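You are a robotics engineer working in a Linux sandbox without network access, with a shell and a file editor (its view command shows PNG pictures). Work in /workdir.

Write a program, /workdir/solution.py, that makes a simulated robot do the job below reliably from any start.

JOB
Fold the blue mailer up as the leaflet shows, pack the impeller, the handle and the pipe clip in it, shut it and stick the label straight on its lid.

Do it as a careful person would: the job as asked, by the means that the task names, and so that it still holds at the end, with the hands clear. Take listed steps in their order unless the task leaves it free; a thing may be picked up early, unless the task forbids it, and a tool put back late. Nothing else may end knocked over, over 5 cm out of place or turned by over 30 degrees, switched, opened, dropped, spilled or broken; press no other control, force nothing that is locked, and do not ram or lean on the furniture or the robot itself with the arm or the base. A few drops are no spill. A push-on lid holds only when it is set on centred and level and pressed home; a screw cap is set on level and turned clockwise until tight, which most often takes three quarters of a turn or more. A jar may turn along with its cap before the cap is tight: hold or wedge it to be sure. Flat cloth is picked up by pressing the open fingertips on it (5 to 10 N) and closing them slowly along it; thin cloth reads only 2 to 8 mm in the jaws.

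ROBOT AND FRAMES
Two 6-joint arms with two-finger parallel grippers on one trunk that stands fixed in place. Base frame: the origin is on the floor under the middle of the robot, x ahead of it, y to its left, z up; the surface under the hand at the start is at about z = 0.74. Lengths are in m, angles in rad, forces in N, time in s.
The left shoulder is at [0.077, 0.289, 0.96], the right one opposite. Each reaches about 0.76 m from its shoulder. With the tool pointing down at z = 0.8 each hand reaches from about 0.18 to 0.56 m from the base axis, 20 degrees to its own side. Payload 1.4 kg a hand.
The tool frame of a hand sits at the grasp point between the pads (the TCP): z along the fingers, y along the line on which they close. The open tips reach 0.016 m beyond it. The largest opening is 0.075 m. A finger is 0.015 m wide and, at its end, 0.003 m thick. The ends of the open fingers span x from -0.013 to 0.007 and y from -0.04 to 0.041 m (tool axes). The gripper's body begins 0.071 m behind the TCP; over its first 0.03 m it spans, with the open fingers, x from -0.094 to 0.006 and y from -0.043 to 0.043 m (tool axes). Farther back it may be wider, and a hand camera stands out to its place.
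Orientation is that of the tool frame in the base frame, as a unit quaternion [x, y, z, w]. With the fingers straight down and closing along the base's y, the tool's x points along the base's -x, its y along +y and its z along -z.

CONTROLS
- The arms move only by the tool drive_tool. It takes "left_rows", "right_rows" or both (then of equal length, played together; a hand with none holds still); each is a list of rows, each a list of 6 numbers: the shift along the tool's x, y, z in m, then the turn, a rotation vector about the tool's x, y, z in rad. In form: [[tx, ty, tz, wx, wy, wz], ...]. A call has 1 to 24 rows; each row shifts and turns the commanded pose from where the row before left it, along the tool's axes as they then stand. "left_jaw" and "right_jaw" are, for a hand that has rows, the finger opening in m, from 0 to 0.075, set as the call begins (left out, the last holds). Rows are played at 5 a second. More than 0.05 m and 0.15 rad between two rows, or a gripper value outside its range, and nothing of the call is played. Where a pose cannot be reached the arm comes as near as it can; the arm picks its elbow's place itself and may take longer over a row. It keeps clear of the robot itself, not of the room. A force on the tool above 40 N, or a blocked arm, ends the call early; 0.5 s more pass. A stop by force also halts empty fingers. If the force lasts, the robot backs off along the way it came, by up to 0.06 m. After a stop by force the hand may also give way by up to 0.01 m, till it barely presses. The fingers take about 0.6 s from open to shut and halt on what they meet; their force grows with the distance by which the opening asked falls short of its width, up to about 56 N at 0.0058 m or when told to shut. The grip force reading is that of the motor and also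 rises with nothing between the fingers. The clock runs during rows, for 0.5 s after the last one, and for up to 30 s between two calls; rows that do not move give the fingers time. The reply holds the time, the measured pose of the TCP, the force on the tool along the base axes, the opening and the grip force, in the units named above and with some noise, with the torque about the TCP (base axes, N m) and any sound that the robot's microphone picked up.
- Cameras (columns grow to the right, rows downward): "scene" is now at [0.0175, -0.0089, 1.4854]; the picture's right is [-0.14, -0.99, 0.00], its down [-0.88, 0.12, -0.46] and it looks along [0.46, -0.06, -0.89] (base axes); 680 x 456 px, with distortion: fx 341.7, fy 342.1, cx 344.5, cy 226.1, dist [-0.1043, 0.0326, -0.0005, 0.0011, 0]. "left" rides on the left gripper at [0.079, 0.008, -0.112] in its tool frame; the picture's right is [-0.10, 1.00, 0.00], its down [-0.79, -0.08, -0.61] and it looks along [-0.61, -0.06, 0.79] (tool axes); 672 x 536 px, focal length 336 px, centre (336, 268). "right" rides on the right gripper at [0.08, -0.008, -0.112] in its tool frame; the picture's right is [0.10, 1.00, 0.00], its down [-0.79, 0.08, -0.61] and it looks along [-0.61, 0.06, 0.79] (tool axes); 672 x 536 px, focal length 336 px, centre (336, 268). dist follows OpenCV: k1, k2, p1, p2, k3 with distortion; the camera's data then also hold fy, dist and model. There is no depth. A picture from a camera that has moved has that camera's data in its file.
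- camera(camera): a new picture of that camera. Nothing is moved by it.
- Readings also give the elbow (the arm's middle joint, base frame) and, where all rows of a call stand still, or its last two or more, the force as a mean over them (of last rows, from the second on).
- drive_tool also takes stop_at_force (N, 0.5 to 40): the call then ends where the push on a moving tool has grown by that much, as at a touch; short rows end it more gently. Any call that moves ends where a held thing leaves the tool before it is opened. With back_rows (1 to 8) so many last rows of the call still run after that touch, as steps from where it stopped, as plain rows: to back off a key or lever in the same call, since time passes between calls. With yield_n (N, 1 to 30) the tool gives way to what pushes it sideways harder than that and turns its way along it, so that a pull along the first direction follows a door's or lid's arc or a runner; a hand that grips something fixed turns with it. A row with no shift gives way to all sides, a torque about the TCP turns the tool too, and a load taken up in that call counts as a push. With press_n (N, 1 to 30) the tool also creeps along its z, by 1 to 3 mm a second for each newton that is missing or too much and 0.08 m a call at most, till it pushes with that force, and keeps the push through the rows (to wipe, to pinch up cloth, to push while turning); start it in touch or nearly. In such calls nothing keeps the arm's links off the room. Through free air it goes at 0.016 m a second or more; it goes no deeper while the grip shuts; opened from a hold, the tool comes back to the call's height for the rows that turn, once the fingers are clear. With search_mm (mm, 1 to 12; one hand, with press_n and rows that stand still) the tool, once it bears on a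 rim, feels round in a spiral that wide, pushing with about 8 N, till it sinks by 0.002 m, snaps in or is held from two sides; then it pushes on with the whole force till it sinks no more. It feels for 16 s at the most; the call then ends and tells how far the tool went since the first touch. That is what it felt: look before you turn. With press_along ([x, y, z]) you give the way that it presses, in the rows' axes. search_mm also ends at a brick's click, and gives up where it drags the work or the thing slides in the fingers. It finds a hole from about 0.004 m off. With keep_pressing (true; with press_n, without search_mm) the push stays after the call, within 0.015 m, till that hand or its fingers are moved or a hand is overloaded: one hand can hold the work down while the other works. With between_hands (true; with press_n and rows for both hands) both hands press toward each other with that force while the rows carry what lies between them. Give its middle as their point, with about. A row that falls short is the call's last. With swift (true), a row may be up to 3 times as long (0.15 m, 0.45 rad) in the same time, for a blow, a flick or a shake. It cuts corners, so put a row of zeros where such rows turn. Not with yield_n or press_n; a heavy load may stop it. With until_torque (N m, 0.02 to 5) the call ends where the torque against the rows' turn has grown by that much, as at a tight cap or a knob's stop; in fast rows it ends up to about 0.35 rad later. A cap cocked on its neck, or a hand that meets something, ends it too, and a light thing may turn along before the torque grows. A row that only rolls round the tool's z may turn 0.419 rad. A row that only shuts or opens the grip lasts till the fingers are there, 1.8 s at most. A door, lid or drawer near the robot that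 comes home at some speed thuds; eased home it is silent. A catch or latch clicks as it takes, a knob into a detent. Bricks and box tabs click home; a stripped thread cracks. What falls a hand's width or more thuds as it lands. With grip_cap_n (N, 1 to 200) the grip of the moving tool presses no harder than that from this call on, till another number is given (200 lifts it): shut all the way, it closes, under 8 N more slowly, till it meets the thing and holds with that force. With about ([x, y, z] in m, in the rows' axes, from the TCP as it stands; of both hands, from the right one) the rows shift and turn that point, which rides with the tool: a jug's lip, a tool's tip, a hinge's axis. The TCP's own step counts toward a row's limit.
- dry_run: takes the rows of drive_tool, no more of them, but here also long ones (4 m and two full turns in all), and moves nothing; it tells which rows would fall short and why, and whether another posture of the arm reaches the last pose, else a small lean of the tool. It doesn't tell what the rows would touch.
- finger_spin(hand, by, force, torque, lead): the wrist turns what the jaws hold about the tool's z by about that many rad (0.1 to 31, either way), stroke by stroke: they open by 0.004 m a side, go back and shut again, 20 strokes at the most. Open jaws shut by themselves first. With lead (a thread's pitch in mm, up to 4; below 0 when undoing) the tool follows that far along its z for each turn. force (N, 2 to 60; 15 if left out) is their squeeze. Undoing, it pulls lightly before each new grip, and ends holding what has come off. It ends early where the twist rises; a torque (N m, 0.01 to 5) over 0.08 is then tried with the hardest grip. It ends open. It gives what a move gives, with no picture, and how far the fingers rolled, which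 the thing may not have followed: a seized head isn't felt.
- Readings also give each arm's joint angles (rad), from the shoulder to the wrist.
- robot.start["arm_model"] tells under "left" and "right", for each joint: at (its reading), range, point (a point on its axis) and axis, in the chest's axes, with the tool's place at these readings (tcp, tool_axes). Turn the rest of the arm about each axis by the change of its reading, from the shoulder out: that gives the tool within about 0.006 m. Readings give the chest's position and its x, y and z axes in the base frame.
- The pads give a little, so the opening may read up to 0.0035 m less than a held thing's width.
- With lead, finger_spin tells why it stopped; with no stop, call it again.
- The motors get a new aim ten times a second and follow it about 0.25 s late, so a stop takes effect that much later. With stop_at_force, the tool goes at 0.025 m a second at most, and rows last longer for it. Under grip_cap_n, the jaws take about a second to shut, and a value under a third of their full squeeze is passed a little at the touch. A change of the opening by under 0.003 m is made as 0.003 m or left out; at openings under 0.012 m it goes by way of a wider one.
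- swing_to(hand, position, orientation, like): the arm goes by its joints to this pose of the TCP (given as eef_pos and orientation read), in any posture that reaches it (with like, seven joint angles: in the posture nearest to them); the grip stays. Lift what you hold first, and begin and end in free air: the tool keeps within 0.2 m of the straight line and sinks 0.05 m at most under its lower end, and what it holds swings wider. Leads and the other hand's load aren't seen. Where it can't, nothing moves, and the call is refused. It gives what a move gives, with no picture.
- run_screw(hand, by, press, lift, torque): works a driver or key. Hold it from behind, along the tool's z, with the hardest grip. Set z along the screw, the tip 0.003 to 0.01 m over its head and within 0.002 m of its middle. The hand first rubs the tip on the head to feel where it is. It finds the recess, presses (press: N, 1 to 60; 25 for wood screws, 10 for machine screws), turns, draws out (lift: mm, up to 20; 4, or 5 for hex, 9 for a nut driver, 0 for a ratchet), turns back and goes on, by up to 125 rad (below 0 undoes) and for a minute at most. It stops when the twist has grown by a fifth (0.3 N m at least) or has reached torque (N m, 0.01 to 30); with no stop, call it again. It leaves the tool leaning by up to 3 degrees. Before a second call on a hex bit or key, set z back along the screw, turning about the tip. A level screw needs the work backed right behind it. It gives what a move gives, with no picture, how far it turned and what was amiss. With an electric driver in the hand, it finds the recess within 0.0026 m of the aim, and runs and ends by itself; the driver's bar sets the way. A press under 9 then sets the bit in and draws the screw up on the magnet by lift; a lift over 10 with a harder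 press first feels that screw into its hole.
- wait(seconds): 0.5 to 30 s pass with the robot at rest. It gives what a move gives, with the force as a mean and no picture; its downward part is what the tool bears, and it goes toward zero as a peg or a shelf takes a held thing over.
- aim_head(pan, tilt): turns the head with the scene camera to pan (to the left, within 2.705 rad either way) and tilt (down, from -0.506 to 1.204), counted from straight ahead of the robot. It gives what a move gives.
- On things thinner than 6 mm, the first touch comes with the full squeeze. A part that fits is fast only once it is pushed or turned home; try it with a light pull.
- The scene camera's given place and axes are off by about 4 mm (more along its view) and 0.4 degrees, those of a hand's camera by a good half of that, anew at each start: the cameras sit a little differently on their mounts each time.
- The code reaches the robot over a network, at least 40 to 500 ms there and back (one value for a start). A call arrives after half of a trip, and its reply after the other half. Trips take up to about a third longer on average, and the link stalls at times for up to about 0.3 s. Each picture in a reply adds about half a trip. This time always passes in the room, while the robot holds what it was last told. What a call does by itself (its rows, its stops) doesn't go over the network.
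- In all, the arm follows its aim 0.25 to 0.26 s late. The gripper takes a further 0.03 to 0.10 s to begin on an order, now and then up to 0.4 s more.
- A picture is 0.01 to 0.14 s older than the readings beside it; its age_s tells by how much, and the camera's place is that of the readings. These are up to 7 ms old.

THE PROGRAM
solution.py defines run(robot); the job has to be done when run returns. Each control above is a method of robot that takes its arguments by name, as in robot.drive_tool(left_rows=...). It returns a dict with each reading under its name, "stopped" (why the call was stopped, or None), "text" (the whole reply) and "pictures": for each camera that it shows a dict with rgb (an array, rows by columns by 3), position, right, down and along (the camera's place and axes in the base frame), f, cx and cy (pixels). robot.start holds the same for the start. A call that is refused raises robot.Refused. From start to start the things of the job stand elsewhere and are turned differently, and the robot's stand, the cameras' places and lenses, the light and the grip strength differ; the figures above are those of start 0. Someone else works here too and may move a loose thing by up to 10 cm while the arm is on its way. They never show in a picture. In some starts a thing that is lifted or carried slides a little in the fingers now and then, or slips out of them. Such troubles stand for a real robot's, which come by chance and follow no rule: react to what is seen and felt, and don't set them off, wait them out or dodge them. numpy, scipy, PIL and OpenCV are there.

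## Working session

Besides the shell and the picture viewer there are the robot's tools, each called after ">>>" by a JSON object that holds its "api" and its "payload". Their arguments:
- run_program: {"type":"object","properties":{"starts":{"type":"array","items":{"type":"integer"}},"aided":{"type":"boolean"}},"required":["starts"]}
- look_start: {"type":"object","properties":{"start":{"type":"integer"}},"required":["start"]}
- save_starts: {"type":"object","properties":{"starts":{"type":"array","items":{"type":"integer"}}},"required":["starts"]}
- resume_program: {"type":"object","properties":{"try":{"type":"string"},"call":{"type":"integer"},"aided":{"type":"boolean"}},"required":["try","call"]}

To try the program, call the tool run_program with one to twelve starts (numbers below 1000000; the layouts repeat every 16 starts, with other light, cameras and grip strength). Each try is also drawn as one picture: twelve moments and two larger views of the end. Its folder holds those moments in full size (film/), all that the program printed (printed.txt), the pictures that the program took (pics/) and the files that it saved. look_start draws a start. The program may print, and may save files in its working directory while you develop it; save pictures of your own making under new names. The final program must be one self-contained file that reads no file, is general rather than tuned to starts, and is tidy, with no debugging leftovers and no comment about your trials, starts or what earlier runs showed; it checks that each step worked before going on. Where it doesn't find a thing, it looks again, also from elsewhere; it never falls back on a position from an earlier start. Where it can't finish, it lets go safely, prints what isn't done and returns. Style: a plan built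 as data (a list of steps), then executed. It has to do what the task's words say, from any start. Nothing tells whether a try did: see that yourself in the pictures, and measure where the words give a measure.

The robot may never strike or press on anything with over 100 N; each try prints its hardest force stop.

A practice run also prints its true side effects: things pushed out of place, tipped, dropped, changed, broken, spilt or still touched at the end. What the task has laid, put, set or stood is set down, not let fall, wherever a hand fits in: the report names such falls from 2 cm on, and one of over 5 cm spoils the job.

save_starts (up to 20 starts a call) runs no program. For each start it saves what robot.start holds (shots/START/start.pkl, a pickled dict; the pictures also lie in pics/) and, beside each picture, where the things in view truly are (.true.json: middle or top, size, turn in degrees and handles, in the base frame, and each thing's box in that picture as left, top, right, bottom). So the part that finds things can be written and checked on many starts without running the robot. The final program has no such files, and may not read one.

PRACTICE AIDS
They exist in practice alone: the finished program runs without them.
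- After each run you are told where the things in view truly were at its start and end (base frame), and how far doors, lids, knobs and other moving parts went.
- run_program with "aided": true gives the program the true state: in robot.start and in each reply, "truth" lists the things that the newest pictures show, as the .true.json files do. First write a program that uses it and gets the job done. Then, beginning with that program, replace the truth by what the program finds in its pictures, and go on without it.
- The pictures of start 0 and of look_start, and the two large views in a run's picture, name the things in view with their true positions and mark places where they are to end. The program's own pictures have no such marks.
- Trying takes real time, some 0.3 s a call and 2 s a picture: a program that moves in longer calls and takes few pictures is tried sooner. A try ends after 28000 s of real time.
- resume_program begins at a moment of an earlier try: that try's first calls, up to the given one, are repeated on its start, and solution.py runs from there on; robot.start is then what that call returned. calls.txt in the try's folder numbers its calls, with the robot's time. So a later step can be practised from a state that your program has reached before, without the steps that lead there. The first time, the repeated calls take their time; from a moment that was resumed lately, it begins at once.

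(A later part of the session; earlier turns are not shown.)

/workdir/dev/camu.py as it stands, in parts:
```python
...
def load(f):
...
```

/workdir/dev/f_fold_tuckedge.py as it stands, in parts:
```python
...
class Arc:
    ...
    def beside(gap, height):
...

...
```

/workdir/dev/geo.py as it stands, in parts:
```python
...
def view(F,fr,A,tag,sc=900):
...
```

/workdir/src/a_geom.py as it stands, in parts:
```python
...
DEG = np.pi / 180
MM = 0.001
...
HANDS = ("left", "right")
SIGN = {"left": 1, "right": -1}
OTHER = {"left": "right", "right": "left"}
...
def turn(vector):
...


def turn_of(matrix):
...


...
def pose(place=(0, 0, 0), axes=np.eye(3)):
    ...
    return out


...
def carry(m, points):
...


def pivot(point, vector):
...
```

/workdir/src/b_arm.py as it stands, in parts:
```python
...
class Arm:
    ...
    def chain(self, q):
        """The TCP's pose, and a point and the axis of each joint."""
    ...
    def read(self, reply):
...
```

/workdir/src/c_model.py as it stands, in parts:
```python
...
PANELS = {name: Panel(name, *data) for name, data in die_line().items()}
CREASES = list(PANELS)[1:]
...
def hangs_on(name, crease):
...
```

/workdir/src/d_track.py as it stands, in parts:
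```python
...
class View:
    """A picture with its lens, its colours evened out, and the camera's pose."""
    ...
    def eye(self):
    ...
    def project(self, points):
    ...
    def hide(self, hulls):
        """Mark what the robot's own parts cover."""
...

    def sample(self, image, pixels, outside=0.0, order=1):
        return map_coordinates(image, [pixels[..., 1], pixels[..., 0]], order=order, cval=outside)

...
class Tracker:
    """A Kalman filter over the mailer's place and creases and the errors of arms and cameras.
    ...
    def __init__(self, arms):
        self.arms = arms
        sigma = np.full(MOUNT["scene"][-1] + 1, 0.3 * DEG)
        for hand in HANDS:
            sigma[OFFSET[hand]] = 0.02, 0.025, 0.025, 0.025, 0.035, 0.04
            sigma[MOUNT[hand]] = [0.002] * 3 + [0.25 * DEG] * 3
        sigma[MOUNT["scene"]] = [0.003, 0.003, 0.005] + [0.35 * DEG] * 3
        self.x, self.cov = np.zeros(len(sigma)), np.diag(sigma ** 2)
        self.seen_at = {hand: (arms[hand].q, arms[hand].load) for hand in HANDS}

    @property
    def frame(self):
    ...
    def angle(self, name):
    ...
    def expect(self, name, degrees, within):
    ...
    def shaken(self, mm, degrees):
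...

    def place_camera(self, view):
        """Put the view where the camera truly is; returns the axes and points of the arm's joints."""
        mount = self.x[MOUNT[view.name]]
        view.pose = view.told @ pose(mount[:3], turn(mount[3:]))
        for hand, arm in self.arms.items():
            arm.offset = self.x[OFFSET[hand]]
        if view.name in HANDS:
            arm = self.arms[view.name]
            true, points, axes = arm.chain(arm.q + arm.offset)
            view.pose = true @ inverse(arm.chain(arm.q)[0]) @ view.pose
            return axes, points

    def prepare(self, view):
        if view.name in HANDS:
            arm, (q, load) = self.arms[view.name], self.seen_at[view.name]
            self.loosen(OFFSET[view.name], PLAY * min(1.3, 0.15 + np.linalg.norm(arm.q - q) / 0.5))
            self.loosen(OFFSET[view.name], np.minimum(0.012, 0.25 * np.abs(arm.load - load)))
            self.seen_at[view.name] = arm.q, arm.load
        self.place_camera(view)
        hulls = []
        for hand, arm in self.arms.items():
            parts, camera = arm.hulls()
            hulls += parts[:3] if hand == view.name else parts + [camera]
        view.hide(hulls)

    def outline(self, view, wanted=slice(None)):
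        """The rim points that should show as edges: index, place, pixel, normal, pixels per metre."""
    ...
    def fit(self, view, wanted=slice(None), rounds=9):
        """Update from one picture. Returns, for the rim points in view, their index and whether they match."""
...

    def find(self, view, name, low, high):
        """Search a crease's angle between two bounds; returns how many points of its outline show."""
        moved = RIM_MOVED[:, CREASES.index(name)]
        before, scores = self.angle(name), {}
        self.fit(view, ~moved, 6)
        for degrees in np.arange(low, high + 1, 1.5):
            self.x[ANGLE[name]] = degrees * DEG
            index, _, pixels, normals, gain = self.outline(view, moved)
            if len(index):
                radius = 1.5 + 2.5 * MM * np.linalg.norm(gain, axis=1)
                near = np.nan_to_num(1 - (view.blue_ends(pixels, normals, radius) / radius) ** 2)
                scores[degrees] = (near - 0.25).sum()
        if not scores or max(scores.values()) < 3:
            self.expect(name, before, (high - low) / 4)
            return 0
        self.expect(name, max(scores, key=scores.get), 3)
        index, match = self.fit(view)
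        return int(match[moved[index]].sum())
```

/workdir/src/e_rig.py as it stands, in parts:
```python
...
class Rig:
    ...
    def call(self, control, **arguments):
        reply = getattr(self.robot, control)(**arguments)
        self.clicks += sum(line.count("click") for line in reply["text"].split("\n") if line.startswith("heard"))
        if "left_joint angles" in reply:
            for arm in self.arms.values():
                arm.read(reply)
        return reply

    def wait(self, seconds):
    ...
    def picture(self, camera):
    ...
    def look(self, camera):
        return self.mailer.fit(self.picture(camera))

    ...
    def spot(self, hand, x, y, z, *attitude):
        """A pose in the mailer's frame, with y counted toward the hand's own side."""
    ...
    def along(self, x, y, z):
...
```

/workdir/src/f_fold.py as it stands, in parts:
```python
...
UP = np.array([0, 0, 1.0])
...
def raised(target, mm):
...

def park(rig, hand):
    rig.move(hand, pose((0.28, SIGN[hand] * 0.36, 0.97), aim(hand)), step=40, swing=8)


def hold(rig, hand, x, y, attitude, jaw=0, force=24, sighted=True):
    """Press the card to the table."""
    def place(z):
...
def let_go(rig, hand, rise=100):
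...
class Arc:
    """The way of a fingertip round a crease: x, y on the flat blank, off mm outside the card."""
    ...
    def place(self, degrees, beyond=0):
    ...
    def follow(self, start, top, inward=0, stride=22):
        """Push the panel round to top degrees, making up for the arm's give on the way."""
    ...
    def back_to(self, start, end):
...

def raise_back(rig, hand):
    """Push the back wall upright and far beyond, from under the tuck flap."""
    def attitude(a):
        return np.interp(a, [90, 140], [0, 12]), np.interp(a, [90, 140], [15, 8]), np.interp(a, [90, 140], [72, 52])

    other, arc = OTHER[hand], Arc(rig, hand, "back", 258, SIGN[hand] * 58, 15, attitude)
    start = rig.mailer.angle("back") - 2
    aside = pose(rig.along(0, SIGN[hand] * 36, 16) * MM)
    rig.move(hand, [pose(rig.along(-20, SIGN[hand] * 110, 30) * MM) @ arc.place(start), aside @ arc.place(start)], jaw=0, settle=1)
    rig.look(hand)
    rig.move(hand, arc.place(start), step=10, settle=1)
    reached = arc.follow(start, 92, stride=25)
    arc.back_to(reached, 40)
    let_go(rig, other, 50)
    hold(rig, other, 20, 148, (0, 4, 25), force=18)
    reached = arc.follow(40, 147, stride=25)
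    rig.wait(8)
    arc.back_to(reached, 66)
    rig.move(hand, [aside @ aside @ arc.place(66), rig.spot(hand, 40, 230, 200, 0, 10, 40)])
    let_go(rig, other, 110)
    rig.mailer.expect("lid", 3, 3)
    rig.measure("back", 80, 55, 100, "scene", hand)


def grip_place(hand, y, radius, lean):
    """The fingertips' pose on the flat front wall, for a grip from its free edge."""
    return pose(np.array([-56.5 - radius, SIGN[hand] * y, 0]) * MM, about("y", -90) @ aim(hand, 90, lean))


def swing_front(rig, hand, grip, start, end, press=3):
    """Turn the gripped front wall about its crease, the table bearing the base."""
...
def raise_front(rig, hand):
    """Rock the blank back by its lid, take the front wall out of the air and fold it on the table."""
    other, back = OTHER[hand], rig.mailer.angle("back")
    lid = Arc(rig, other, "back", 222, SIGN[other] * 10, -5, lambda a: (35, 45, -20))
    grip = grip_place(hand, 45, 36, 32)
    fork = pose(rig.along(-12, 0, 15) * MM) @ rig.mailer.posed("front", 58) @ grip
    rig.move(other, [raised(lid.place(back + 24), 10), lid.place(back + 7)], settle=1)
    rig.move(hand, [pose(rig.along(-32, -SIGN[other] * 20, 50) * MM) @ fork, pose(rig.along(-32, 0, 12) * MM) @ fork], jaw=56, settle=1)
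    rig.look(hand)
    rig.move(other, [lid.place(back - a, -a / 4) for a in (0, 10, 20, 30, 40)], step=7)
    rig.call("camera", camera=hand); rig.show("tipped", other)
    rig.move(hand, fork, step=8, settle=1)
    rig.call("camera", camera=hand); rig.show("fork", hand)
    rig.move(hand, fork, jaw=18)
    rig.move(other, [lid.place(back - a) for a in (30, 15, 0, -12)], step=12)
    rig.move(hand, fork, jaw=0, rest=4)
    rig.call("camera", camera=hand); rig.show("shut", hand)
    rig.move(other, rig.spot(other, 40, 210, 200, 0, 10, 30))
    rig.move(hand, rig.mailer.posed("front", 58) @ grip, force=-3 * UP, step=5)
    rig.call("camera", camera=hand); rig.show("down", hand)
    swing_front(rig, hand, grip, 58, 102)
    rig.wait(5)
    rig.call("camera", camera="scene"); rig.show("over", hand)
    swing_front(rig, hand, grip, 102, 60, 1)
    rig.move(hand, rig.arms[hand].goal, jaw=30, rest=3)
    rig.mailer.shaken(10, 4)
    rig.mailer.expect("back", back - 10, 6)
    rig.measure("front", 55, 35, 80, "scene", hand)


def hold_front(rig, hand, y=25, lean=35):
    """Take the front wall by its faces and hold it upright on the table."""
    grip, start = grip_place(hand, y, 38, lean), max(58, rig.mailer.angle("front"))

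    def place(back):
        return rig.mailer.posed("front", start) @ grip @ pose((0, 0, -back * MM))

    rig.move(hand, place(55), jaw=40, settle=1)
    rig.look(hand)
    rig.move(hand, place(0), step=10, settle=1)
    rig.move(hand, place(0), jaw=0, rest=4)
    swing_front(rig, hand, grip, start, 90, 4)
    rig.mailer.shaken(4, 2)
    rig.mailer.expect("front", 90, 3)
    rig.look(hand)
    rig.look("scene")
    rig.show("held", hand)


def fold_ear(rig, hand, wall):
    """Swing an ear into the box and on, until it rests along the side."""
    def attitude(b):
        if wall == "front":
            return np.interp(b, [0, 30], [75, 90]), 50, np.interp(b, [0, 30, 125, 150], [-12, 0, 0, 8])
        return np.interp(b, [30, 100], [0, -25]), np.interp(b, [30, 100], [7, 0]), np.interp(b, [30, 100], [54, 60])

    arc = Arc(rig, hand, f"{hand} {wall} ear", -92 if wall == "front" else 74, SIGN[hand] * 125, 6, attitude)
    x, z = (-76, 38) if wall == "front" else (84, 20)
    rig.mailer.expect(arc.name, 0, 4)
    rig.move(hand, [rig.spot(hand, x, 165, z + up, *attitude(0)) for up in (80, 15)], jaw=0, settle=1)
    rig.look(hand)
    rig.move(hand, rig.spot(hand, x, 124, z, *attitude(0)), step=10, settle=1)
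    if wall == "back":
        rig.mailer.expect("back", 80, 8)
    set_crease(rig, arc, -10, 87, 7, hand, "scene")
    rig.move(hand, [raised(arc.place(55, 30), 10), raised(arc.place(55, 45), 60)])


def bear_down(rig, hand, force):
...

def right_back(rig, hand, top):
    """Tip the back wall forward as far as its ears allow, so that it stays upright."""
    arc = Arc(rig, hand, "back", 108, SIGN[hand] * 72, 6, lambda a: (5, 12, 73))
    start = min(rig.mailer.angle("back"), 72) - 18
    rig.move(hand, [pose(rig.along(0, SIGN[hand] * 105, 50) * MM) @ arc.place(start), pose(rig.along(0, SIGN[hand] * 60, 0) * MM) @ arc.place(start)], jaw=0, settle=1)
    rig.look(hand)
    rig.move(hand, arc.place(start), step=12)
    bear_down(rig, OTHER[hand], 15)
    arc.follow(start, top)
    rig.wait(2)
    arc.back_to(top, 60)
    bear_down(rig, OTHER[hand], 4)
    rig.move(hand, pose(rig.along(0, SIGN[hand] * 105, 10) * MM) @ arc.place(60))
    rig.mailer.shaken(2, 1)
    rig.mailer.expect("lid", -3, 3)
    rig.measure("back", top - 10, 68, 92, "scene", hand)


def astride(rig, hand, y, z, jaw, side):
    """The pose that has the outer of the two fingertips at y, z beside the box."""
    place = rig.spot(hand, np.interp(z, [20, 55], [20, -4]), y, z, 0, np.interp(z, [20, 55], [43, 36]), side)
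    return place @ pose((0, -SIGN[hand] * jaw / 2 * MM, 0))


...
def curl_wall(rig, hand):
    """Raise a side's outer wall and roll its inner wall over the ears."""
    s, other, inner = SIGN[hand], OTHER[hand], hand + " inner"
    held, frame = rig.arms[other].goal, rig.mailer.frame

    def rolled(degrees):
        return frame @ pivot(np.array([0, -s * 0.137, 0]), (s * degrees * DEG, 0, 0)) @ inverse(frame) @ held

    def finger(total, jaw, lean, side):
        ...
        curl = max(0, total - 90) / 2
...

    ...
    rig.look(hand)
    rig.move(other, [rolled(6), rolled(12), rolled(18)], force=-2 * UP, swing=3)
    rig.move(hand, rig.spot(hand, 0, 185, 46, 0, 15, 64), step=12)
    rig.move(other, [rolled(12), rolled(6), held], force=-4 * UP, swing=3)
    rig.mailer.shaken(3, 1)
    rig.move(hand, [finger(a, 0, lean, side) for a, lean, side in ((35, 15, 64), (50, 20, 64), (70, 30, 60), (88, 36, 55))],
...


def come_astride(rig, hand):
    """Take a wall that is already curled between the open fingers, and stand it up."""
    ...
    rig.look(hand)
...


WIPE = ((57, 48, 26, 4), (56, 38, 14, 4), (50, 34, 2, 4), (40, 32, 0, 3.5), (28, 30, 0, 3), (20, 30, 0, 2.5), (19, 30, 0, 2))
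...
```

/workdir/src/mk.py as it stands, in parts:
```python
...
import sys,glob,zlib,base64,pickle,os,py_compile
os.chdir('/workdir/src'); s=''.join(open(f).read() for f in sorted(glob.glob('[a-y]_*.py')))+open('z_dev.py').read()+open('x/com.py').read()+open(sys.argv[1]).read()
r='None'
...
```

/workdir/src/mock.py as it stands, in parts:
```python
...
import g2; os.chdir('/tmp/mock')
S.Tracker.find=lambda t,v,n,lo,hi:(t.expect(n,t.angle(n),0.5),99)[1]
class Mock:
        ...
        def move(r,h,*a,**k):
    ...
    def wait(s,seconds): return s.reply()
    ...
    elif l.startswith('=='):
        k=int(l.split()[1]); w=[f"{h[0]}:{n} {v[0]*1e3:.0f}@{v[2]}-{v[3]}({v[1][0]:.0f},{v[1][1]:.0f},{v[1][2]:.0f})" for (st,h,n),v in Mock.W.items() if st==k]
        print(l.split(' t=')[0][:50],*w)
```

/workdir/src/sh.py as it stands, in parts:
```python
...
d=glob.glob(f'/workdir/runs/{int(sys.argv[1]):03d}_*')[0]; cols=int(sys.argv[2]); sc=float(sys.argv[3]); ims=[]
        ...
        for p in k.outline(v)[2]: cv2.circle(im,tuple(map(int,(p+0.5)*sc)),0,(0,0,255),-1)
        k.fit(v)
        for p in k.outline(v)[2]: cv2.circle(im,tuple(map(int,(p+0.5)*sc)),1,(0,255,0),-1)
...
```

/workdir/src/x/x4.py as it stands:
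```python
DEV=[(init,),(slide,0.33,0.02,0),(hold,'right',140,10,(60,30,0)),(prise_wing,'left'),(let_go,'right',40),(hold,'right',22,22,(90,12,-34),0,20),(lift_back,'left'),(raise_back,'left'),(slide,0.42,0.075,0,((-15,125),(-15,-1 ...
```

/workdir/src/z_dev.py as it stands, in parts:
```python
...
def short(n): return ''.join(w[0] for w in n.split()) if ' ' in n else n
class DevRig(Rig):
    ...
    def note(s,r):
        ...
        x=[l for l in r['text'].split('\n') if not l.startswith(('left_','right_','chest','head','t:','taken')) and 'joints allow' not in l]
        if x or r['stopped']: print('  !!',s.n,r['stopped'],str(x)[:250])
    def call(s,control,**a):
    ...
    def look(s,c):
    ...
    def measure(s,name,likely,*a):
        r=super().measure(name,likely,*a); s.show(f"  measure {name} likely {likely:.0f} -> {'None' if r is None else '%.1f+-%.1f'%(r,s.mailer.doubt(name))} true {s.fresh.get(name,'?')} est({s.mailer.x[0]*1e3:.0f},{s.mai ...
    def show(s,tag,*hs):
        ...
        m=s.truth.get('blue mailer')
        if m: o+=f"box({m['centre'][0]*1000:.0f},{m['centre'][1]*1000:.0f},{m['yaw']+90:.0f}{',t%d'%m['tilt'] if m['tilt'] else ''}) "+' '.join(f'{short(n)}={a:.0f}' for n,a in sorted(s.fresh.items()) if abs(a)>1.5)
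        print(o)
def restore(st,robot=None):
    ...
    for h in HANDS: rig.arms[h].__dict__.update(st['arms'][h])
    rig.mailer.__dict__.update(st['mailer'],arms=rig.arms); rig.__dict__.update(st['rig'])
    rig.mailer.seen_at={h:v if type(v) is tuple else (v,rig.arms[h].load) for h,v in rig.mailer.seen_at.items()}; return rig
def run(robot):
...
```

>>> {"api": "resume_program", "payload": {"try": "067_start11", "call": 133, "aided": true}}

```text
start 11: the program ran to its end; ended at 509 s after 123 calls; force stops 0; side effects: wp mailer front is still touched; picture: runs/068_start11/film.png
truly, at the start (base frame, m): blue mailer middle [0.256, 0.042, 0.741], turned -98.0 degrees; impeller middle [0.341, 0.363, 0.748], turned -130.0 degrees; blue mailer inside top [0.26, 0.042, 0.743], turned -98.0 degrees; handle middle [0.527, 0.298, 0.748], turned 97.0 degrees; pipe clip middle [0.423, 0.427, 0.748], turned 170.0 degrees; label middle [0.232, -0.3, 0.815], turned -119.0 degrees; label feeder middle [0.264, -0.319, 0.777], turned -119.0 degrees; blue mailer right lid wing middle [0.419, -0.084, 0.741], turned to 0.0 degrees (shut 90.0, open 0.0); blue mailer right inner wall middle [0.228, -0.152, 0.741], turned to 0.0 degrees (shut 90.0, open 0.0); blue mailer right back ear middle [0.329, -0.079, 0.741], turned to 0.0 degrees (shut 90.0, open 0.0); blue mailer right wall top middle [0.234, -0.116, 0.741], turned to 0.0 degrees (shut 90.0, open 0.0); blue mailer right outer wall middle [0.239, -0.079, 0.741], turned to -0.0 degrees (shut 90.0, open 0.0); blue mailer lid middle [0.434, 0.017, 0.741], turned to -0.0 degrees (shut 90.0, open 0.0); blue mailer tuck flap middle [0.518, 0.006, 0.741], turned to -0.0 degrees (shut 90.0,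 open 0.0); blue mailer back wall middle [0.346, 0.03, 0.741], turned to -0.0 degrees (shut 90.0, open 0.0); blue mailer left inner wall middle [0.283, 0.237, 0.741], turned to 0.0 degrees (shut 90.0, open 0.0)
truly, at the end (base frame, m): blue mailer middle [0.412, 0.064, 0.741], turned -94.0 degrees; impeller middle [0.341, 0.363, 0.748], turned -130.0 degrees; blue mailer inside top [0.416, 0.064, 0.743], turned -94.0 degrees; handle middle [0.532, 0.299, 0.748], turned 96.0 degrees; pipe clip middle [0.423, 0.427, 0.748], turned 170.0 degrees; label middle [0.232, -0.3, 0.815], turned -119.0 degrees; blue mailer front wall middle [0.355, 0.068, 0.775], turned to 89.6 degrees (shut 90.0, open 0.0); blue mailer right front ear middle [0.348, -0.042, 0.774], turned to 1.1 degrees (shut 90.0, open 0.0); blue mailer left inner wall middle [0.425, 0.253, 0.764], turned to -0.5 degrees (shut 90.0, open 0.0); blue mailer left lid wing middle [0.503, 0.159, 0.861], turned to 12.6 degrees (shut 90.0, open 0.0); blue mailer right outer wall middle [0.403, -0.058, 0.742], turned to 0.4 degrees (shut 90.0, open 0.0); blue mailer left front ear middle [0.386, 0.159, 0.774], turned to 72.4 degrees (shut 90.0, open 0.0); blue mailer left wall top middle [0.423, 0.223, 0.744], turned to 33.3 degrees (shut 90.0, open 0.0); blue mailer left back ear middle [0.484, 0.169, 0.773], turned to 1.3 degrees (shut 90.0, open 0.0); blue mailer back wall middle [0.477, 0.059, 0.774], turned to 74.5 degrees (shut 90.0, open 0.0); blue mailer left outer wall middle [0.42, 0.186, 0.742], turned to 0.3 degrees (shut 90.0, open 0.0)
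truly, parts that move: blue mailer right lid wing turns from 90 (shut) to 0 (open) degrees: 0 at the start, 0 to 0.1 on the way, 0.1 at the end; blue mailer right inner wall turns from 90 (shut) to 0 (open) degrees: 0 at the start, 0 to 0 on the way, -0 at the end; blue mailer right back ear turns from 90 (shut) to 0 (open) degrees: 0 at the start, -0.8 to 0 on the way, -0.7 at the end; blue mailer right wall top turns from 90 (shut) to 0 (open) degrees: 0 at the start, 0 to 7.9 on the way, 7.9 at the end; blue mailer right outer wall turns from 90 (shut) to 0 (open) degrees: -0 at the start, -0 to 2.4 on the way, 0.4 at the end; blue mailer lid turns from 90 (shut) to 0 (open) degrees: -0 at the start, -0.9 to 1.3 on the way, -0.6 at the end; blue mailer tuck flap turns from 90 (shut) to 0 (open) degrees: -0 at the start, -0 to 0.8 on the way, 0.8 at the end; blue mailer back wall turns from 90 (shut) to 0 (open) degrees: -0 at the start, -0 to 92.6 on the way, 74.5 at the end
  54.6  36. ] F[-3  1  0] j0.0/42 box(418,61,-6) back=61 front=90 lfe=150
  measure left front ear likely 88 -> None true 89.8 est(417,67,-6) #202 box(418,61,-6) back=61 front=90 lfe=90
== 13 right_back left 89 @203 t=424.1
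  look206 left 27/183 d [0.5 2.  0.7]
  arc 89 now 91 b-3 shift[9.3 4.4 8.3] #210 l:[61.2 70.8 49.7] F[ 6  3 -4] j0.0/42 box(415,53,-8) back=93 front=91 lbe=7 lfe=90 lw=13
  measure back likely 79 -> 78.0+-1.0 true 76.3 est(415,61,-7) #216 box(415,54,-7) back=76 front=91 lfe=90 lw=13
== 14 curl_wall left @216 t=447.8
up #224 l:[ -9.1  89.2 119.2] F[ 2  2 -2] j0.0/41 box(411,62,-4) back=75 front=90 lfe=90 lt=33 lw=13
== 15 wipe_wall left ((57, 48, 26, 4), (56, 38, 14, 4), (50, 34, 2, 4), (40, 32, 0, 3.5), (28, 30, 0, 3), (20, 30, 0, 2.5), (19, 30, 0, 2)) @226 t=469.4
stroke 57 48 [17.1 -2.1  6.9] #228 l:[-32.7  56.5  56. ] F[ 0  1 -3] j47.5/0 box(411,62,-4) back=75 front=90 lfe=110 lt=33 lw=13
stroke 56 38 [20.  -3.1 11.6] #230 l:[-17.2  56.7  52.8] F[-3  1  2] j37.6/0 box(411,63,-4) back=75 front=90 lfe=107 lt=33 lw=13
stroke 50 34 [20.  -3.5 13.6] #232 l:[-7.3 54.6 47.3] F[-3  2  1] j33.7/0 box(411,63,-4) back=75 front=90 lfe=108 lt=33 lw=13
stroke 40 32 [20.  -3.9 14.3] #234 l:[ 1.  57.5 38.7] F[-1  0  1] j33.7/0 box(411,63,-4) back=75 front=90 lfe=91 lt=33 lw=13
stroke 28 30 [20.  -4.  12.3] #236 l:[13.9 58.2 31.4] F[ 1 -1  2] j29.7/0 box(411,63,-4) back=75 front=90 lfe=90 lt=33 lw=13
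stroke 20 30 [18.7 -3.8 10.7] #238 l:[22.2 58.9 22.6] F[ 0 -1  2] j29.7/0 box(411,63,-4) back=75 front=90 lfe=90 lt=33 lw=13
stroke 19 30 [17.1 -3.6  9.2] #240 l:[22.7 59.7 21.6] F[0 0 1] j29.7/0 box(411,63,-4) back=75 front=90 lfe=90 lt=33 lw=13
== 16 lock_wall left @240 t=484.6
close #242 l:[17.8 49.1 21. ] F[-2  2  0] j0.0/0 box(411,63,-4) back=75 front=90 lfe=90 lt=33 lw=13
drag 3 #244 l:[ 5.8 47.2  7. ] F[ 1 -1  2] j0.0/0 box(411,63,-4) back=75 front=90 lfe=90 lt=33 lw=13
drag 10 #246 l:[ 5.  47.8  5.4] F[ 1  1 10] j0.0/0 box(411,63,-4) back=75 front=90 lfe=90 lt=33 lw=13
drag 16 #248 l:[ 4.  47.8  3.9] F[-1  0 15] j0.0/0 box(411,63,-4) back=75 front=90 lfe=90 lt=33 lw=13
drag 22 #250 l:[ 2.2 48.3  2.5] F[-3  1 20] j0.0/0 box(411,63,-4) back=75 front=90 lfe=90 lt=33 lw=13
drag 28 #252 l:[-1.3 49.7 -1. ] F[-3  0 24] j0.0/0 box(411,63,-4) back=75 front=90 lfe=90 lt=33 lw=13
left #256 l:[-11.2 158.2 119.2] F[ 0 -2 -2] j74.9/0 box(412,64,-4) back=74 front=90 lfe=72 lt=33 lw=13
EXC Trouble("the tabs of the left wall didn't click") [('lock_wall', 1035)]
```

```bash
cd /workdir; grep -v "^truly" runs/068_start11/printed.txt | head -40 | cut -c1-220
```

```text
== 9 raise_front right @133 t=269.8
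  look138 right 135/184 d [-0.5  1.1 -2.1]
tipped #140 l:[177.4   8.8  99.9] F[-6  2  1] j0.0/42 box(412,68,-2,t23) back=60 lw=13
fork #143 r:[-85.7 -43.3  49.3] F[0 2 2] j56.1/0 box(412,68,-2,t23) back=60 lw=13
  !! 144 stopped in row 2 (right hand): the held thing left the tool; the commanded pose is now the measured one ['stopped in row 2 (right hand): the held thing left the tool; the commanded pose is now the measured one']
shut #148 r:[-83.7 -37.6  53.9] F[1 0 2] j4.0/11 box(406,67,-5,t10) back=58 front=42 lw=13
down #151 r:[-78.6 -42.   33.5] F[-5 -3  6] j3.6/9 box(408,66,-4) back=59 front=55 lw=13
over #154 r:[-41.9 -45.3  39. ] F[-3 -2  3] j3.3/8 box(417,66,-5) back=59 front=98
  measure front likely 55 -> 56.8+-0.6 true 56.0 est(407,68,-3) #157 box(409,68,-3) back=60 front=56 lw=13
== 10 hold_front right @157 t=327.2
held #166 r:[-54.6 -26.   40.9] F[-3 -3  2] j2.3/54 box(413,68,-4) back=61 front=89 lw=13
== 11 fold_ear left back @166 t=340.5
  arc 148 now 149 b-1 shift[ 9.6  5.6 -0.5] #179 l:[35.4 54.7 23.6] F[-3  0  2] j0.0/42 box(414,62,-6) back=61 front=90 lw=13
  measure left back ear likely 86 -> None true -1.5 est(413,68,-6) #183 box(414,62,-6) back=61 front=90 lw=13
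== 12 fold_ear left front @184 t=380.8
  look187 left 197/363 d [-1.   1.4 -0.3]
  arc 148 now 152 b-3 shift[9.8 0.1 1. ] #198 l:[-33.8  54.6  36. ] F[-3  1  0] j0.0/42 box(418,61,-6) back=61 front=90 lfe=150
  measure left front ear likely 88 -> None true 89.8 est(417,67,-6) #202 box(418,61,-6) back=61 front=90 lfe=90
== 13 right_back left 89 @203 t=424.1
  look206 left 27/183 d [0.5 2.  0.7]
  arc 89 now 91 b-3 shift[9.3 4.4 8.3] #210 l:[61.2 70.8 49.7] F[ 6  3 -4] j0.0/42 box(415,53,-8) back=93 front=91 lbe=7 lfe=90 lw=13
  measure back likely 79 -> 78.0+-1.0 true 76.3 est(415,61,-7) #216 box(415,54,-7) back=76 front=91 lfe=90 lw=13
== 14 curl_wall left @216 t=447.8
up #224 l:[ -9.1  89.2 119.2] F[ 2  2 -2] j0.0/41 box(411,62,-4) back=75 front=90 lfe=90 lt=33 lw=13
== 15 wipe_wall left ((57, 48, 26, 4), (56, 38, 14, 4), (50, 34, 2, 4), (40, 32, 0, 3.5), (28, 30, 0, 3), (20, 30, 0, 2.5), (19, 30, 0, 2)) @226 t=469.4
stroke 57 48 [17.1 -2.1  6.9] #228 l:[-32.7  56.5  56. ] F[ 0  1 -3] j47.5/0 box(411,62,-4) back=75 front=90 lfe=110 lt=33 lw=13
stroke 56 38 [20.  -3.1 11.6] #230 l:[-17.2  56.7  52.8] F[-3  1  2] j37.6/0 box(411,63,-4) back=75 front=90 lfe=107 lt=33 lw=13
stroke 50 34 [20.  -3.5 13.6] #232 l:[-7.3 54.6 47.3] F[-3  2  1] j33.7/0 box(411,63,-4) back=75 front=90 lfe=108 lt=33 lw=13
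stroke 40 32 [20.  -3.9 14.3] #234 l:[ 1.  57.5 38.7] F[-1  0  1] j33.7/0 box(411,63,-4) back=75 front=90 lfe=91 lt=33 lw=13
stroke 28 30 [20.  -4.  12.3] #236 l:[13.9 58.2 31.4] F[ 1 -1  2] j29.7/0 box(411,63,-4) back=75 front=90 lfe=90 lt=33 lw=13
stroke 20 30 [18.7 -3.8 10.7] #238 l:[22.2 58.9 22.6] F[ 0 -1  2] j29.7/0 box(411,63,-4) back=75 front=90 lfe=90 lt=33 lw=13
stroke 19 30 [17.1 -3.6  9.2] #240 l:[22.7 59.7 21.6] F[0 0 1] j29.7/0 box(411,63,-4) back=75 front=90 lfe=90 lt=33 lw=13
== 16 lock_wall left @240 t=484.6
close #242 l:[17.8 49.1 21. ] F[-2  2  0] j0.0/0 box(411,63,-4) back=75 front=90 lfe=90 lt=33 lw=13
drag 3 #244 l:[ 5.8 47.2  7. ] F[ 1 -1  2] j0.0/0 box(411,63,-4) back=75 front=90 lfe=90 lt=33 lw=13
drag 10 #246 l:[ 5.  47.8  5.4] F[ 1  1 10] j0.0/0 box(411,63,-4) back=75 front=90 lfe=90 lt=33 lw=13
drag 16 #248 l:[ 4.  47.8  3.9] F[-1  0 15] j0.0/0 box(411,63,-4) back=75 front=90 lfe=90 lt=33 lw=13
drag 22 #250 l:[ 2.2 48.3  2.5] F[-3  1 20] j0.0/0 box(411,63,-4) back=75 front=90 lfe=90 lt=33 lw=13
drag 28 #252 l:[-1.3 49.7 -1. ] F[-3  0 24] j0.0/0 box(411,63,-4) back=75 front=90 lfe=90 lt=33 lw=13
left #256 l:[-11.2 158.2 119.2] F[ 0 -2 -2] j74.9/0 box(412,64,-4) back=74 front=90 lfe=72 lt=33 lw=13
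```

```bash
cd /workdir/src; ls ../runs/068_start11/look*; ./sh.py 68 3 0.85 182 183 187 202 206 216
```

```text
../runs/068_start11/look138.pkl
../runs/068_start11/look157.pkl
../runs/068_start11/look160.pkl
../runs/068_start11/look165.pkl
../runs/068_start11/look166.pkl
../runs/068_start11/look169.pkl
../runs/068_start11/look182.pkl
../runs/068_start11/look183.pkl
../runs/068_start11/look187.pkl
../runs/068_start11/look201.pkl
../runs/068_start11/look202.pkl
../runs/068_start11/look206.pkl
../runs/068_start11/look215.pkl
../runs/068_start11/look216.pkl
../runs/068_start11/look219.pkl
```

View /tmp/m.png

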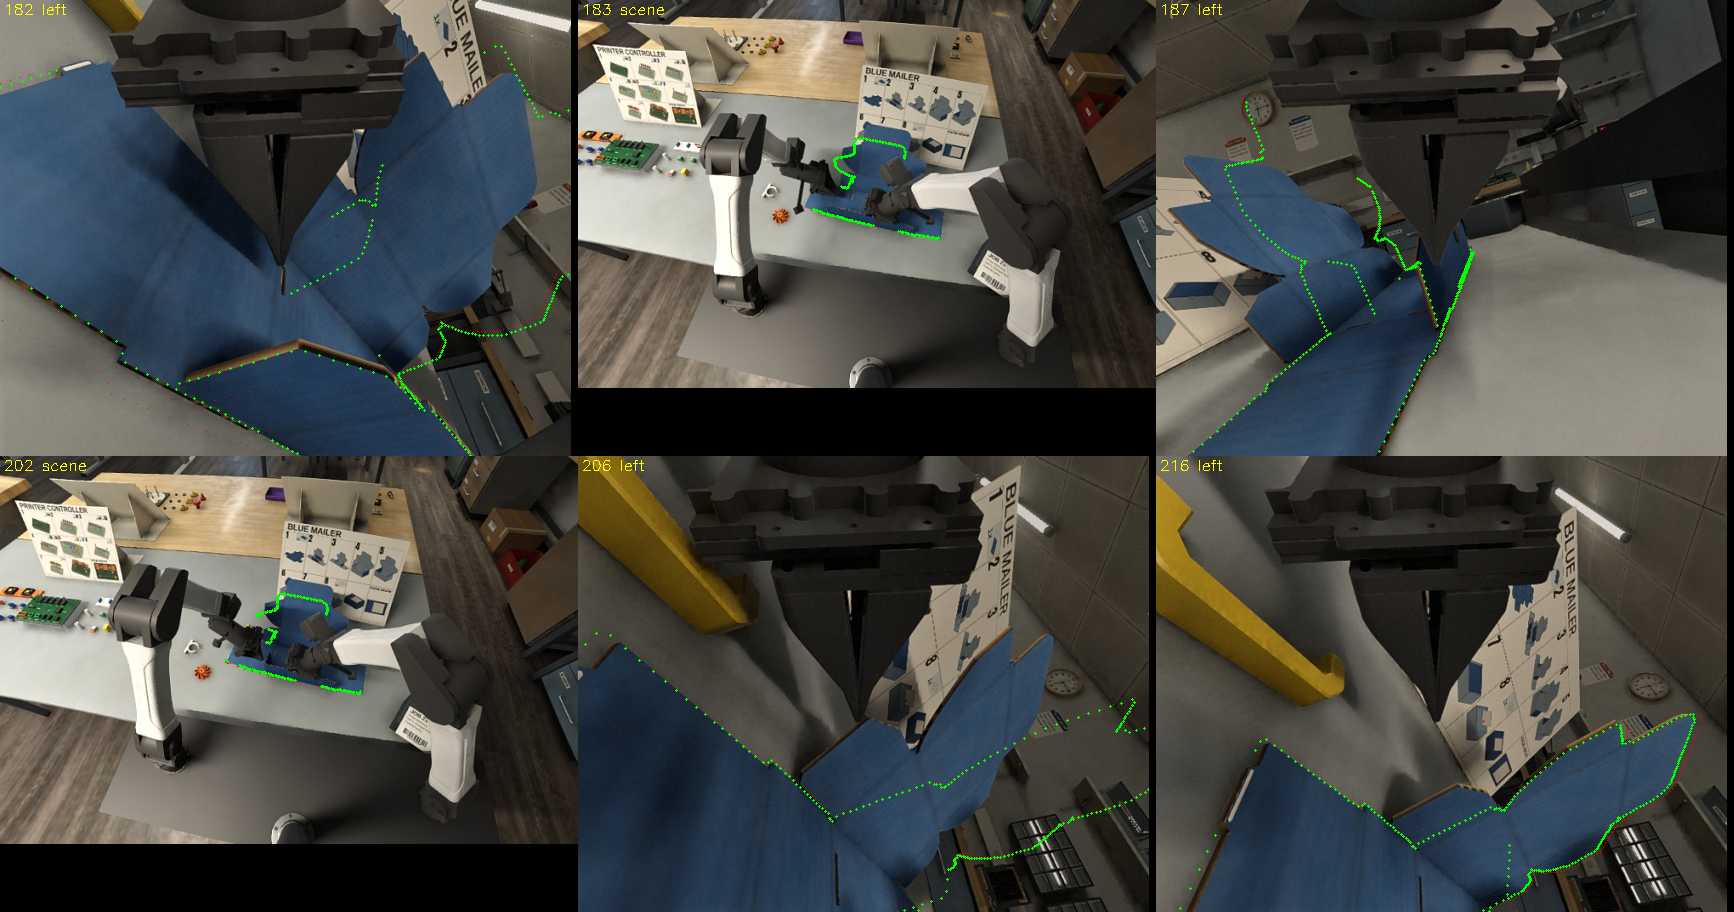

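```bash
cd /workdir/src; python3 - <<'E'
s=open('d_track.py').read()
s=s.replace('''    def sample(self, image''','''    def weigh(self):
        """A coarse map: 1 where the picture is blue, -1 where it isn't, 0 where it can't tell."""
        self.shrink = 4 if self.name in HANDS else 2
        evidence = np.clip((self.tint - 0.17) / 0.08, -1, 1) * (1 - self.hidden)
        evidence[(evidence < 0) & (self.rgb.max(2) < 45)] = 0
        self.evidence = cv2.resize(evidence, None, fx=1 / self.shrink, fy=1 / self.shrink, interpolation=cv2.INTER_AREA)

    def paint(self, mask, corners):
        """Add a convex polygon to a mask of the coarse map's size."""
        depth = self.depth(corners) - 0.02
        if depth.min() < 0:
            after, beyond = np.roll(corners, -1, 0), np.roll(depth, -1)
            cuts = corners + (after - corners) * (depth / (depth - beyond + 1e-12))[:, None]
            corners = np.stack([corners, cuts], 1)[np.c_[depth >= 0, depth * beyond < 0]]
        if len(corners) > 2:
            pixels = (self.project(corners) + 0.5) / self.shrink - 0.5
            cv2.fillConvexPoly(mask, np.round(pixels * 8).astype(np.int32), 1, shift=3)

    def sample(self, image''')
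s=s.replace('''        self.seen_at = {hand: (arms[hand].q, arms[hand].load) for hand in HANDS}
''','''        self.seen_at = {hand: (arms[hand].q, arms[hand].load) for hand in HANDS}
        self.holder = self.held_at = None
''')
s=s.replace('''    def place_camera(self, view):''','''    def ride(self, hand):
        """From now on the mailer moves with this hand, or with none."""
        self.holder, self.held_at = hand, hand and self.arms[hand].q

    def follow_holder(self):
        if self.holder:
            arm = self.arms[self.holder]
            before, now = (arm.chain(q + arm.offset)[0] for q in (self.held_at, arm.q))
            spin = turn_of(now[:3, :3] @ before[:3, :3].T)[2]
            self.x[:2] = (now[:3, 3] + turn((0, 0, spin)) @ (self.frame - before)[:3, 3])[:2]
            self.x[2] += spin
            self.held_at = arm.q

    def place_camera(self, view):''')
s=s.replace('''        view.hide(hulls)
''','''        view.hide(hulls)
        view.weigh()
''')
s=s.replace('''    def find(self''','''    def overlap(self, view, k=None, steps=(0,)):
        """How well the panels cover the blue and nothing else, with unknown k changed by each of the steps."""
        poses, still = self.poses, np.zeros(view.evidence.shape, np.uint8)
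        corners = {name: carry(m, PANELS[name].corners) for name, m in poses.items()}
        crease = CREASES[k - 3] if k is not None and k > 2 else None
        moving = [name for name in PANELS if crease is None or hangs_on(name, crease)]
        for name in PANELS.keys() - moving:
            view.paint(still, corners[name])
        scores = []
        for step in steps:
            if crease:
                panel = PANELS[crease]
                change = pivot(carry(poses[crease], panel.point), poses[crease][:3, :3] @ panel.axis * step)
            else:
                change = pivot(self.frame[:3, 3], (0, 0, step)) if k == 2 else pose(np.eye(3)[k or 0] * step)
            mask = still.copy()
            for name in moving:
                view.paint(mask, carry(change, corners[name]))
            scores.append(cv2.sumElems(view.evidence * mask)[0])
        return np.array(scores)

    def surprise(self, view):
        """The one change of the place or of a crease that explains the blue best: gain, unknown, new value."""
        options = []
        for k in range(3 + len(CREASES)):
            if k < 2:
                steps = np.array([-25, -16, -10, -5, 5, 10, 16, 25]) * MM
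            elif k == 2:
                steps = np.array([-9, -5, -2.5, 2.5, 5, 9]) * DEG
            else:
                steps = np.array([-100, -80, -60, -45, -33, -24, -16, -10, -5, 5, 10, 16, 24, 33, 45, 60, 80]) * DEG
                steps = steps[np.abs(self.x[k] + steps - 66 * DEG) < 80 * DEG]
            scores = self.overlap(view, k, np.r_[0, steps])
            gains = scores[1:] - scores[0] - 8 * np.log1p(steps ** 2 / self.cov[k, k]) - 10 * np.abs(steps)
            options.append((gains.max(), k, self.x[k] + steps[gains.argmax()]))
        return max(options)

    def update(self, view):
        """Update from one picture, giving up beliefs that it plainly contradicts. Returns as fit does."""
        start, cov = self.x.copy(), self.cov.copy()
        result = self.fit(view)
        for _ in range(4):
            gain, k, value = self.surprise(view)
            if gain < 0:
                break
            kept, score = (self.x, self.cov), self.overlap(view)[0] + result[1].sum()
            start[k], cov[k, :], cov[:, k] = value, 0, 0
            cov[k, k] = (4 * MM if k < 2 else 2 * DEG if k == 2 else 5 * DEG) ** 2
            self.x, self.cov = start.copy(), cov.copy()
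            other = self.fit(view)
            if self.overlap(view)[0] + other[1].sum() < score + 20:
                self.x, self.cov = kept
                self.place_camera(view)
                break
            result = other
        return result

    def find(self''')
open('d_track.py','w').write(s)
s=open('e_rig.py').read()
s=s.replace('''                arm.read(reply)
''','''                arm.read(reply)
            self.mailer.follow_holder()
''').replace("return self.mailer.fit(self.picture(camera))","return self.mailer.update(self.picture(camera))")
open('e_rig.py','w').write(s)
s=open('z_dev.py').read()
s=s.replace("rig.mailer.__dict__.update(st['mailer'],arms=rig.arms)","rig.mailer.holder=None; rig.mailer.__dict__.update(st['mailer'],arms=rig.arms)")
open('z_dev.py','w').write(s)
s=open('sh.py').read().replace("k.fit(v)","k.update(v)")
open('sh.py','w').write(s)
E
./mk.py x/x4.py; cat > ../dev/tr.py <<'E'
"tr.py run...: refit saved looks with fit and with update, compare with the truth"
import sys,glob,pickle,time,numpy as np
sys.path.insert(0,'/workdir'); import solution as S
def errs(k,fresh,st):
    m=st['rig']['truth']['blue mailer']; d=np.r_[m['centre'][:2],(m['yaw']+90)*S.DEG]-k.x[:3]
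    return f"({-d[0]*1e3:.0f},{-d[1]*1e3:.0f},{-d[2]/S.DEG:.0f}) "+' '.join(f'{S.short(n)}:{k.angle(n):.0f}/{a:.0f}' for n,a in fresh.items() if abs(k.angle(n)-a)>4)
for r in sys.argv[1:]:
  for f in sorted(glob.glob(f'/workdir/runs/{int(r):03d}_*/look*.pkl')):
    c,pic,st,fresh=pickle.load(open(f,'rb')); o=[]
    for how in('fit','update'):
        k=S.restore(pickle.loads(pickle.dumps(st))).mailer; v=S.View(c,pic); k.prepare(v); t=time.time(); i,ok=getattr(k,how)(v); o.append(f'{ok.sum()}/{len(i)} {errs(k,fresh,st)}')
    print(r,f[-7:-4],c[0],o[0],'' if o[0]==o[1] else '  => '+o[1],f'{time.time()-t:.1f}s')
E
python3 ../dev/tr.py 68 66
```

```text
68 138 r 135/184 (-2,0,0) back:76/71   => 169/187 (-2,0,0)  0.8s
68 157 s 286/317 (-2,0,0)   0.4s
68 160 r 95/115 (-2,0,0)   0.3s
68 165 r 94/107 (-4,2,1)   0.4s
68 166 s 229/270 (-1,1,0)   0.4s
68 169 l 224/259 (-2,2,0)   0.4s
68 182 l 75/224 (-3,7,1) lbe:86/-2 back:81/61   => 193/235 (-2,7,1) lbe:86/-2 0.9s
68 183 s 66/211 (-1,6,0) lbe:86/-2 back:82/61   => 170/245 (-2,2,0) lbe:86/-2 0.9s
68 187 l 197/363 (-1,6,0) back:83/61   => 363/401 (-1,5,0)  1.8s
68 201 l 84/185 (-4,6,1) lbe:83/-1 back:83/61   => 180/221 (-4,6,1)  1.3s
68 202 s 52/194 (-1,6,0) lbe:84/-1 back:83/61   => 147/237 (-2,2,0) lbe:84/-1 0.8s
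68 206 l 27/188 (-1,6,0) lbe:84/-3 back:83/58   => 220/263 (-1,6,0)  1.3s
68 215 s 204/266 (-1,2,-0) lbe:84/2  0.4s
68 216 l 180/242 (-0,7,0) lbe:84/2   => 215/232 (0,3,-0)  1.3s
68 219 l 237/311 (-0,6,0)    => 252/280 (-0,6,0)  1.0s
66 022 r 167/186 (-1,2,0)   0.4s
66 029 l 98/111 (-2,1,0)   0.4s
66 047 l 112/118 (-2,2,0)   0.6s
66 052 r 126/127 (-3,1,-0)   0.4s
66 059 l 118/122 (-3,1,-0)   0.5s
66 071 s 296/327 (-2,1,0)   0.4s
66 074 l 82/92 (-2,2,0)   0.6s
66 092 r 138/153 (-3,2,0)   0.4s
66 116 s 332/362 (-2,1,0)   0.4s
```

```bash
cd /workdir/src; python3 - <<'E'
s=open('f_fold.py').read()
a=s.index('def raise_back('); b=s.index('def grip_place(')
s=s[:a]+'''def behind_lid(rig, hand):
    """Put the fingertips behind the tuck flap, from the side. Returns their way round the back crease."""
    def attitude(a):
        return np.interp(a, [90, 140], [0, 12]), np.interp(a, [90, 140], [15, 8]), np.interp(a, [90, 140], [72, 52])

    arc = Arc(rig, hand, "back", 258, SIGN[hand] * 58, 15, attitude)
    start = rig.mailer.angle("back") - 2
    rig.move(hand, [beside(rig, hand, arc.place(start), -20, 110, 30), beside(rig, hand, arc.place(start), 0, 36, 16)],
             jaw=0, settle=1)
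    rig.look(hand)
    rig.move(hand, arc.place(start), step=10, settle=1)
    return arc, start


def leave_lid(rig, hand, arc, reached, likely):
    """Let the back wall spring back, and see where it stays."""
    arc.back_to(reached, likely - 14)
    rig.move(hand, [beside(rig, hand, arc.place(likely - 14), 0, 75, 30), rig.spot(hand, 30, 230, 190, 0, 10, 40)])
    rig.mailer.expect("lid", 2, 3)
    return rig.measure("back", likely, likely - 25, likely + 15, "scene", hand)


def raise_back(rig, hand):
    """Push the back wall upright and then as far beyond as it goes."""
    other = OTHER[hand]
    arc, start = behind_lid(rig, hand)
    arc.back_to(arc.follow(start, 92, stride=25), 40)
    let_go(rig, other, 50)
    hold(rig, other, 20, 148, (0, 4, 25), force=18)
    reached = arc.follow(40, 150, stride=25)
    rig.wait(9)
    leave_lid(rig, hand, arc, reached, 82)
    let_go(rig, other, 110)


def right_back(rig, hand):
    """Undo the lean that rocking the blank has given the back wall."""
    arc, start = behind_lid(rig, hand)
    leave_lid(rig, hand, arc, arc.follow(start, 100), 82)


'''+s[b:]
s=s.replace('''def park(rig''','''def beside(rig, hand, target, x, y, z):
    """The target shifted along the mailer's axes, by mm, with y counted toward the hand's own side."""
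    return pose(rig.along(x, SIGN[hand] * y, z) * MM) @ target


def park(rig''')
a=s.index('def right_back(rig, hand, top)'); b=s.index('def astride(')
s=s[:a]+s[b:]
a=s.index('def come_astride('); b=s.index('WIPE =')
s=s[:a]+s[b:]
s=s.replace('''    swing_front(rig, hand, grip, start, 90, 4)
    rig.mailer.shaken(4, 2)
''','''    swing_front(rig, hand, grip, start, 90, 4)
    bear_down(rig, hand, 10)
    rig.mailer.shaken(4, 2)
''').replace('''    rig.look("scene")
    rig.show("held", hand)''','''    rig.look("scene")
    rig.mailer.ride(hand)
    rig.show("held", hand)''')
s=s.replace('''    if wall == "back":
        rig.mailer.expect("back", 80, 8)
''','').replace("SIGN[hand] * 125, 6, attitude)","SIGN[hand] * 122, 6, attitude)").replace("rig.spot(hand, x, 124, z, *attitude(0))","rig.spot(hand, x, 121, z, *attitude(0))")
s=s.replace('''    rig.move(hand, [raised(arc.place(55, 30), 10), raised(arc.place(55, 45), 60)])
''','''    rig.move(hand, [raised(arc.place(55, 30), 10), raised(arc.place(55, 45), 60)])
    rig.measure(arc.name, 87, -10, 110, hand)
''')
s=s.replace('''    held, frame = rig.arms[other].goal, rig.mailer.frame
''','''    held, frame = rig.arms[other].goal, rig.mailer.frame
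''').replace('''    rig.move(other, [rolled(6), rolled(12), rolled(18)], force=-2 * UP, swing=3)
    rig.move(hand, rig.spot(hand, 0, 185, 46, 0, 15, 64), step=12)
    rig.move(other, [rolled(12), rolled(6), held], force=-4 * UP, swing=3)
''','''    bear_down(rig, other, 3)
    rig.mailer.ride(None)
    grip = rig.arms[other].q
    rig.move(other, [rolled(6), rolled(12), rolled(18)], force=-2 * UP, swing=3)
    rig.move(hand, rig.spot(hand, 0, 185, 46, 0, 15, 64), step=12)
    rig.move(other, [rolled(12), rolled(6), held], force=-4 * UP, swing=3)
    rig.mailer.holder, rig.mailer.held_at = other, grip
    bear_down(rig, other, 8)
''')
s=s.replace('''rig.mailer.expect("back", back - 10, 6)''','''rig.mailer.expect("back", back - 16, 6)''')
open('f_fold.py','w').write(s)
s=open('z_dev.py').read()
s=s.replace("""+' '.join(f'{short(n)}={a:.0f}' for n,a in sorted""","""+f"e({s.mailer.x[0]*1e3-m['centre'][0]*1e3:.0f},{s.mailer.x[1]*1e3-m['centre'][1]*1e3:.0f},{s.mailer.x[2]/DEG-m['yaw']-90:.0f}) "+' '.join(f'{short(n)}={a:.0f}' for n,a in sorted""").replace(""" est({s.mailer.x[0]*1e3:.0f},{s.mailer.x[1]*1e3:.0f},{s.mailer.x[2]/DEG:.0f})""","")
s=s.replace("print('  !!',s.n,r['stopped'],str(x)[:250])","print('  !!',s.n,str(x)[:90])")
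open('z_dev.py','w').write(s)
s=open('mock.py').read()
s=s.replace("S.Tracker.find=","S.Tracker.surprise=lambda t,v:(-1,0,0)\nS.Tracker.find=")
s=s.replace("if st==k]","if st==k and(len(sys.argv)<2 or os.environ.get('ALL') or n in('cplate','clink','carm','plate','arm','bent','table','feeder'))]")
open('mock.py','w').write(s)
E
cat > x/x4.py <<'E'
DEV=[(init,),(slide,0.33,0.02,0),(hold,'right',140,10,(60,30,0)),(prise_wing,'left'),(let_go,'right',40),(hold,'right',22,22,(90,12,-34),0,20),(lift_back,'left'),(raise_back,'left'),(slide,0.42,0.075,0,((-15,125),(-15,-125))),(raise_front,'right'),(hold_front,'right'),(right_back,'left'),(fold_ear,'left','back'),(fold_ear,'left','front'),(curl_wall,'left'),(wipe_wall,'left',WIPE),(lock_wall,'left'),(stop,)]
E
./mk.py x/x4.py 66 7; python3 mock.py 11 | cut -c1-200
```

```text
resume 066_start11 71
== 7 raise_back left @71
== 8 slide 0.42 0.075 0 ((-15, 125), (-15, -125)) 
== 9 raise_front right @117
== 10 hold_front right @137
== 11 right_back left @145
== 12 fold_ear left back @154
== 13 fold_ear left front @171
== 14 curl_wall left @188
== 15 wipe_wall left ((57, 48, 26, 4), (56, 38, 14
== 16 lock_wall left @213
EXC Trouble("the tabs of the left wall didn't click") [('lock_wall', 1127)]
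```

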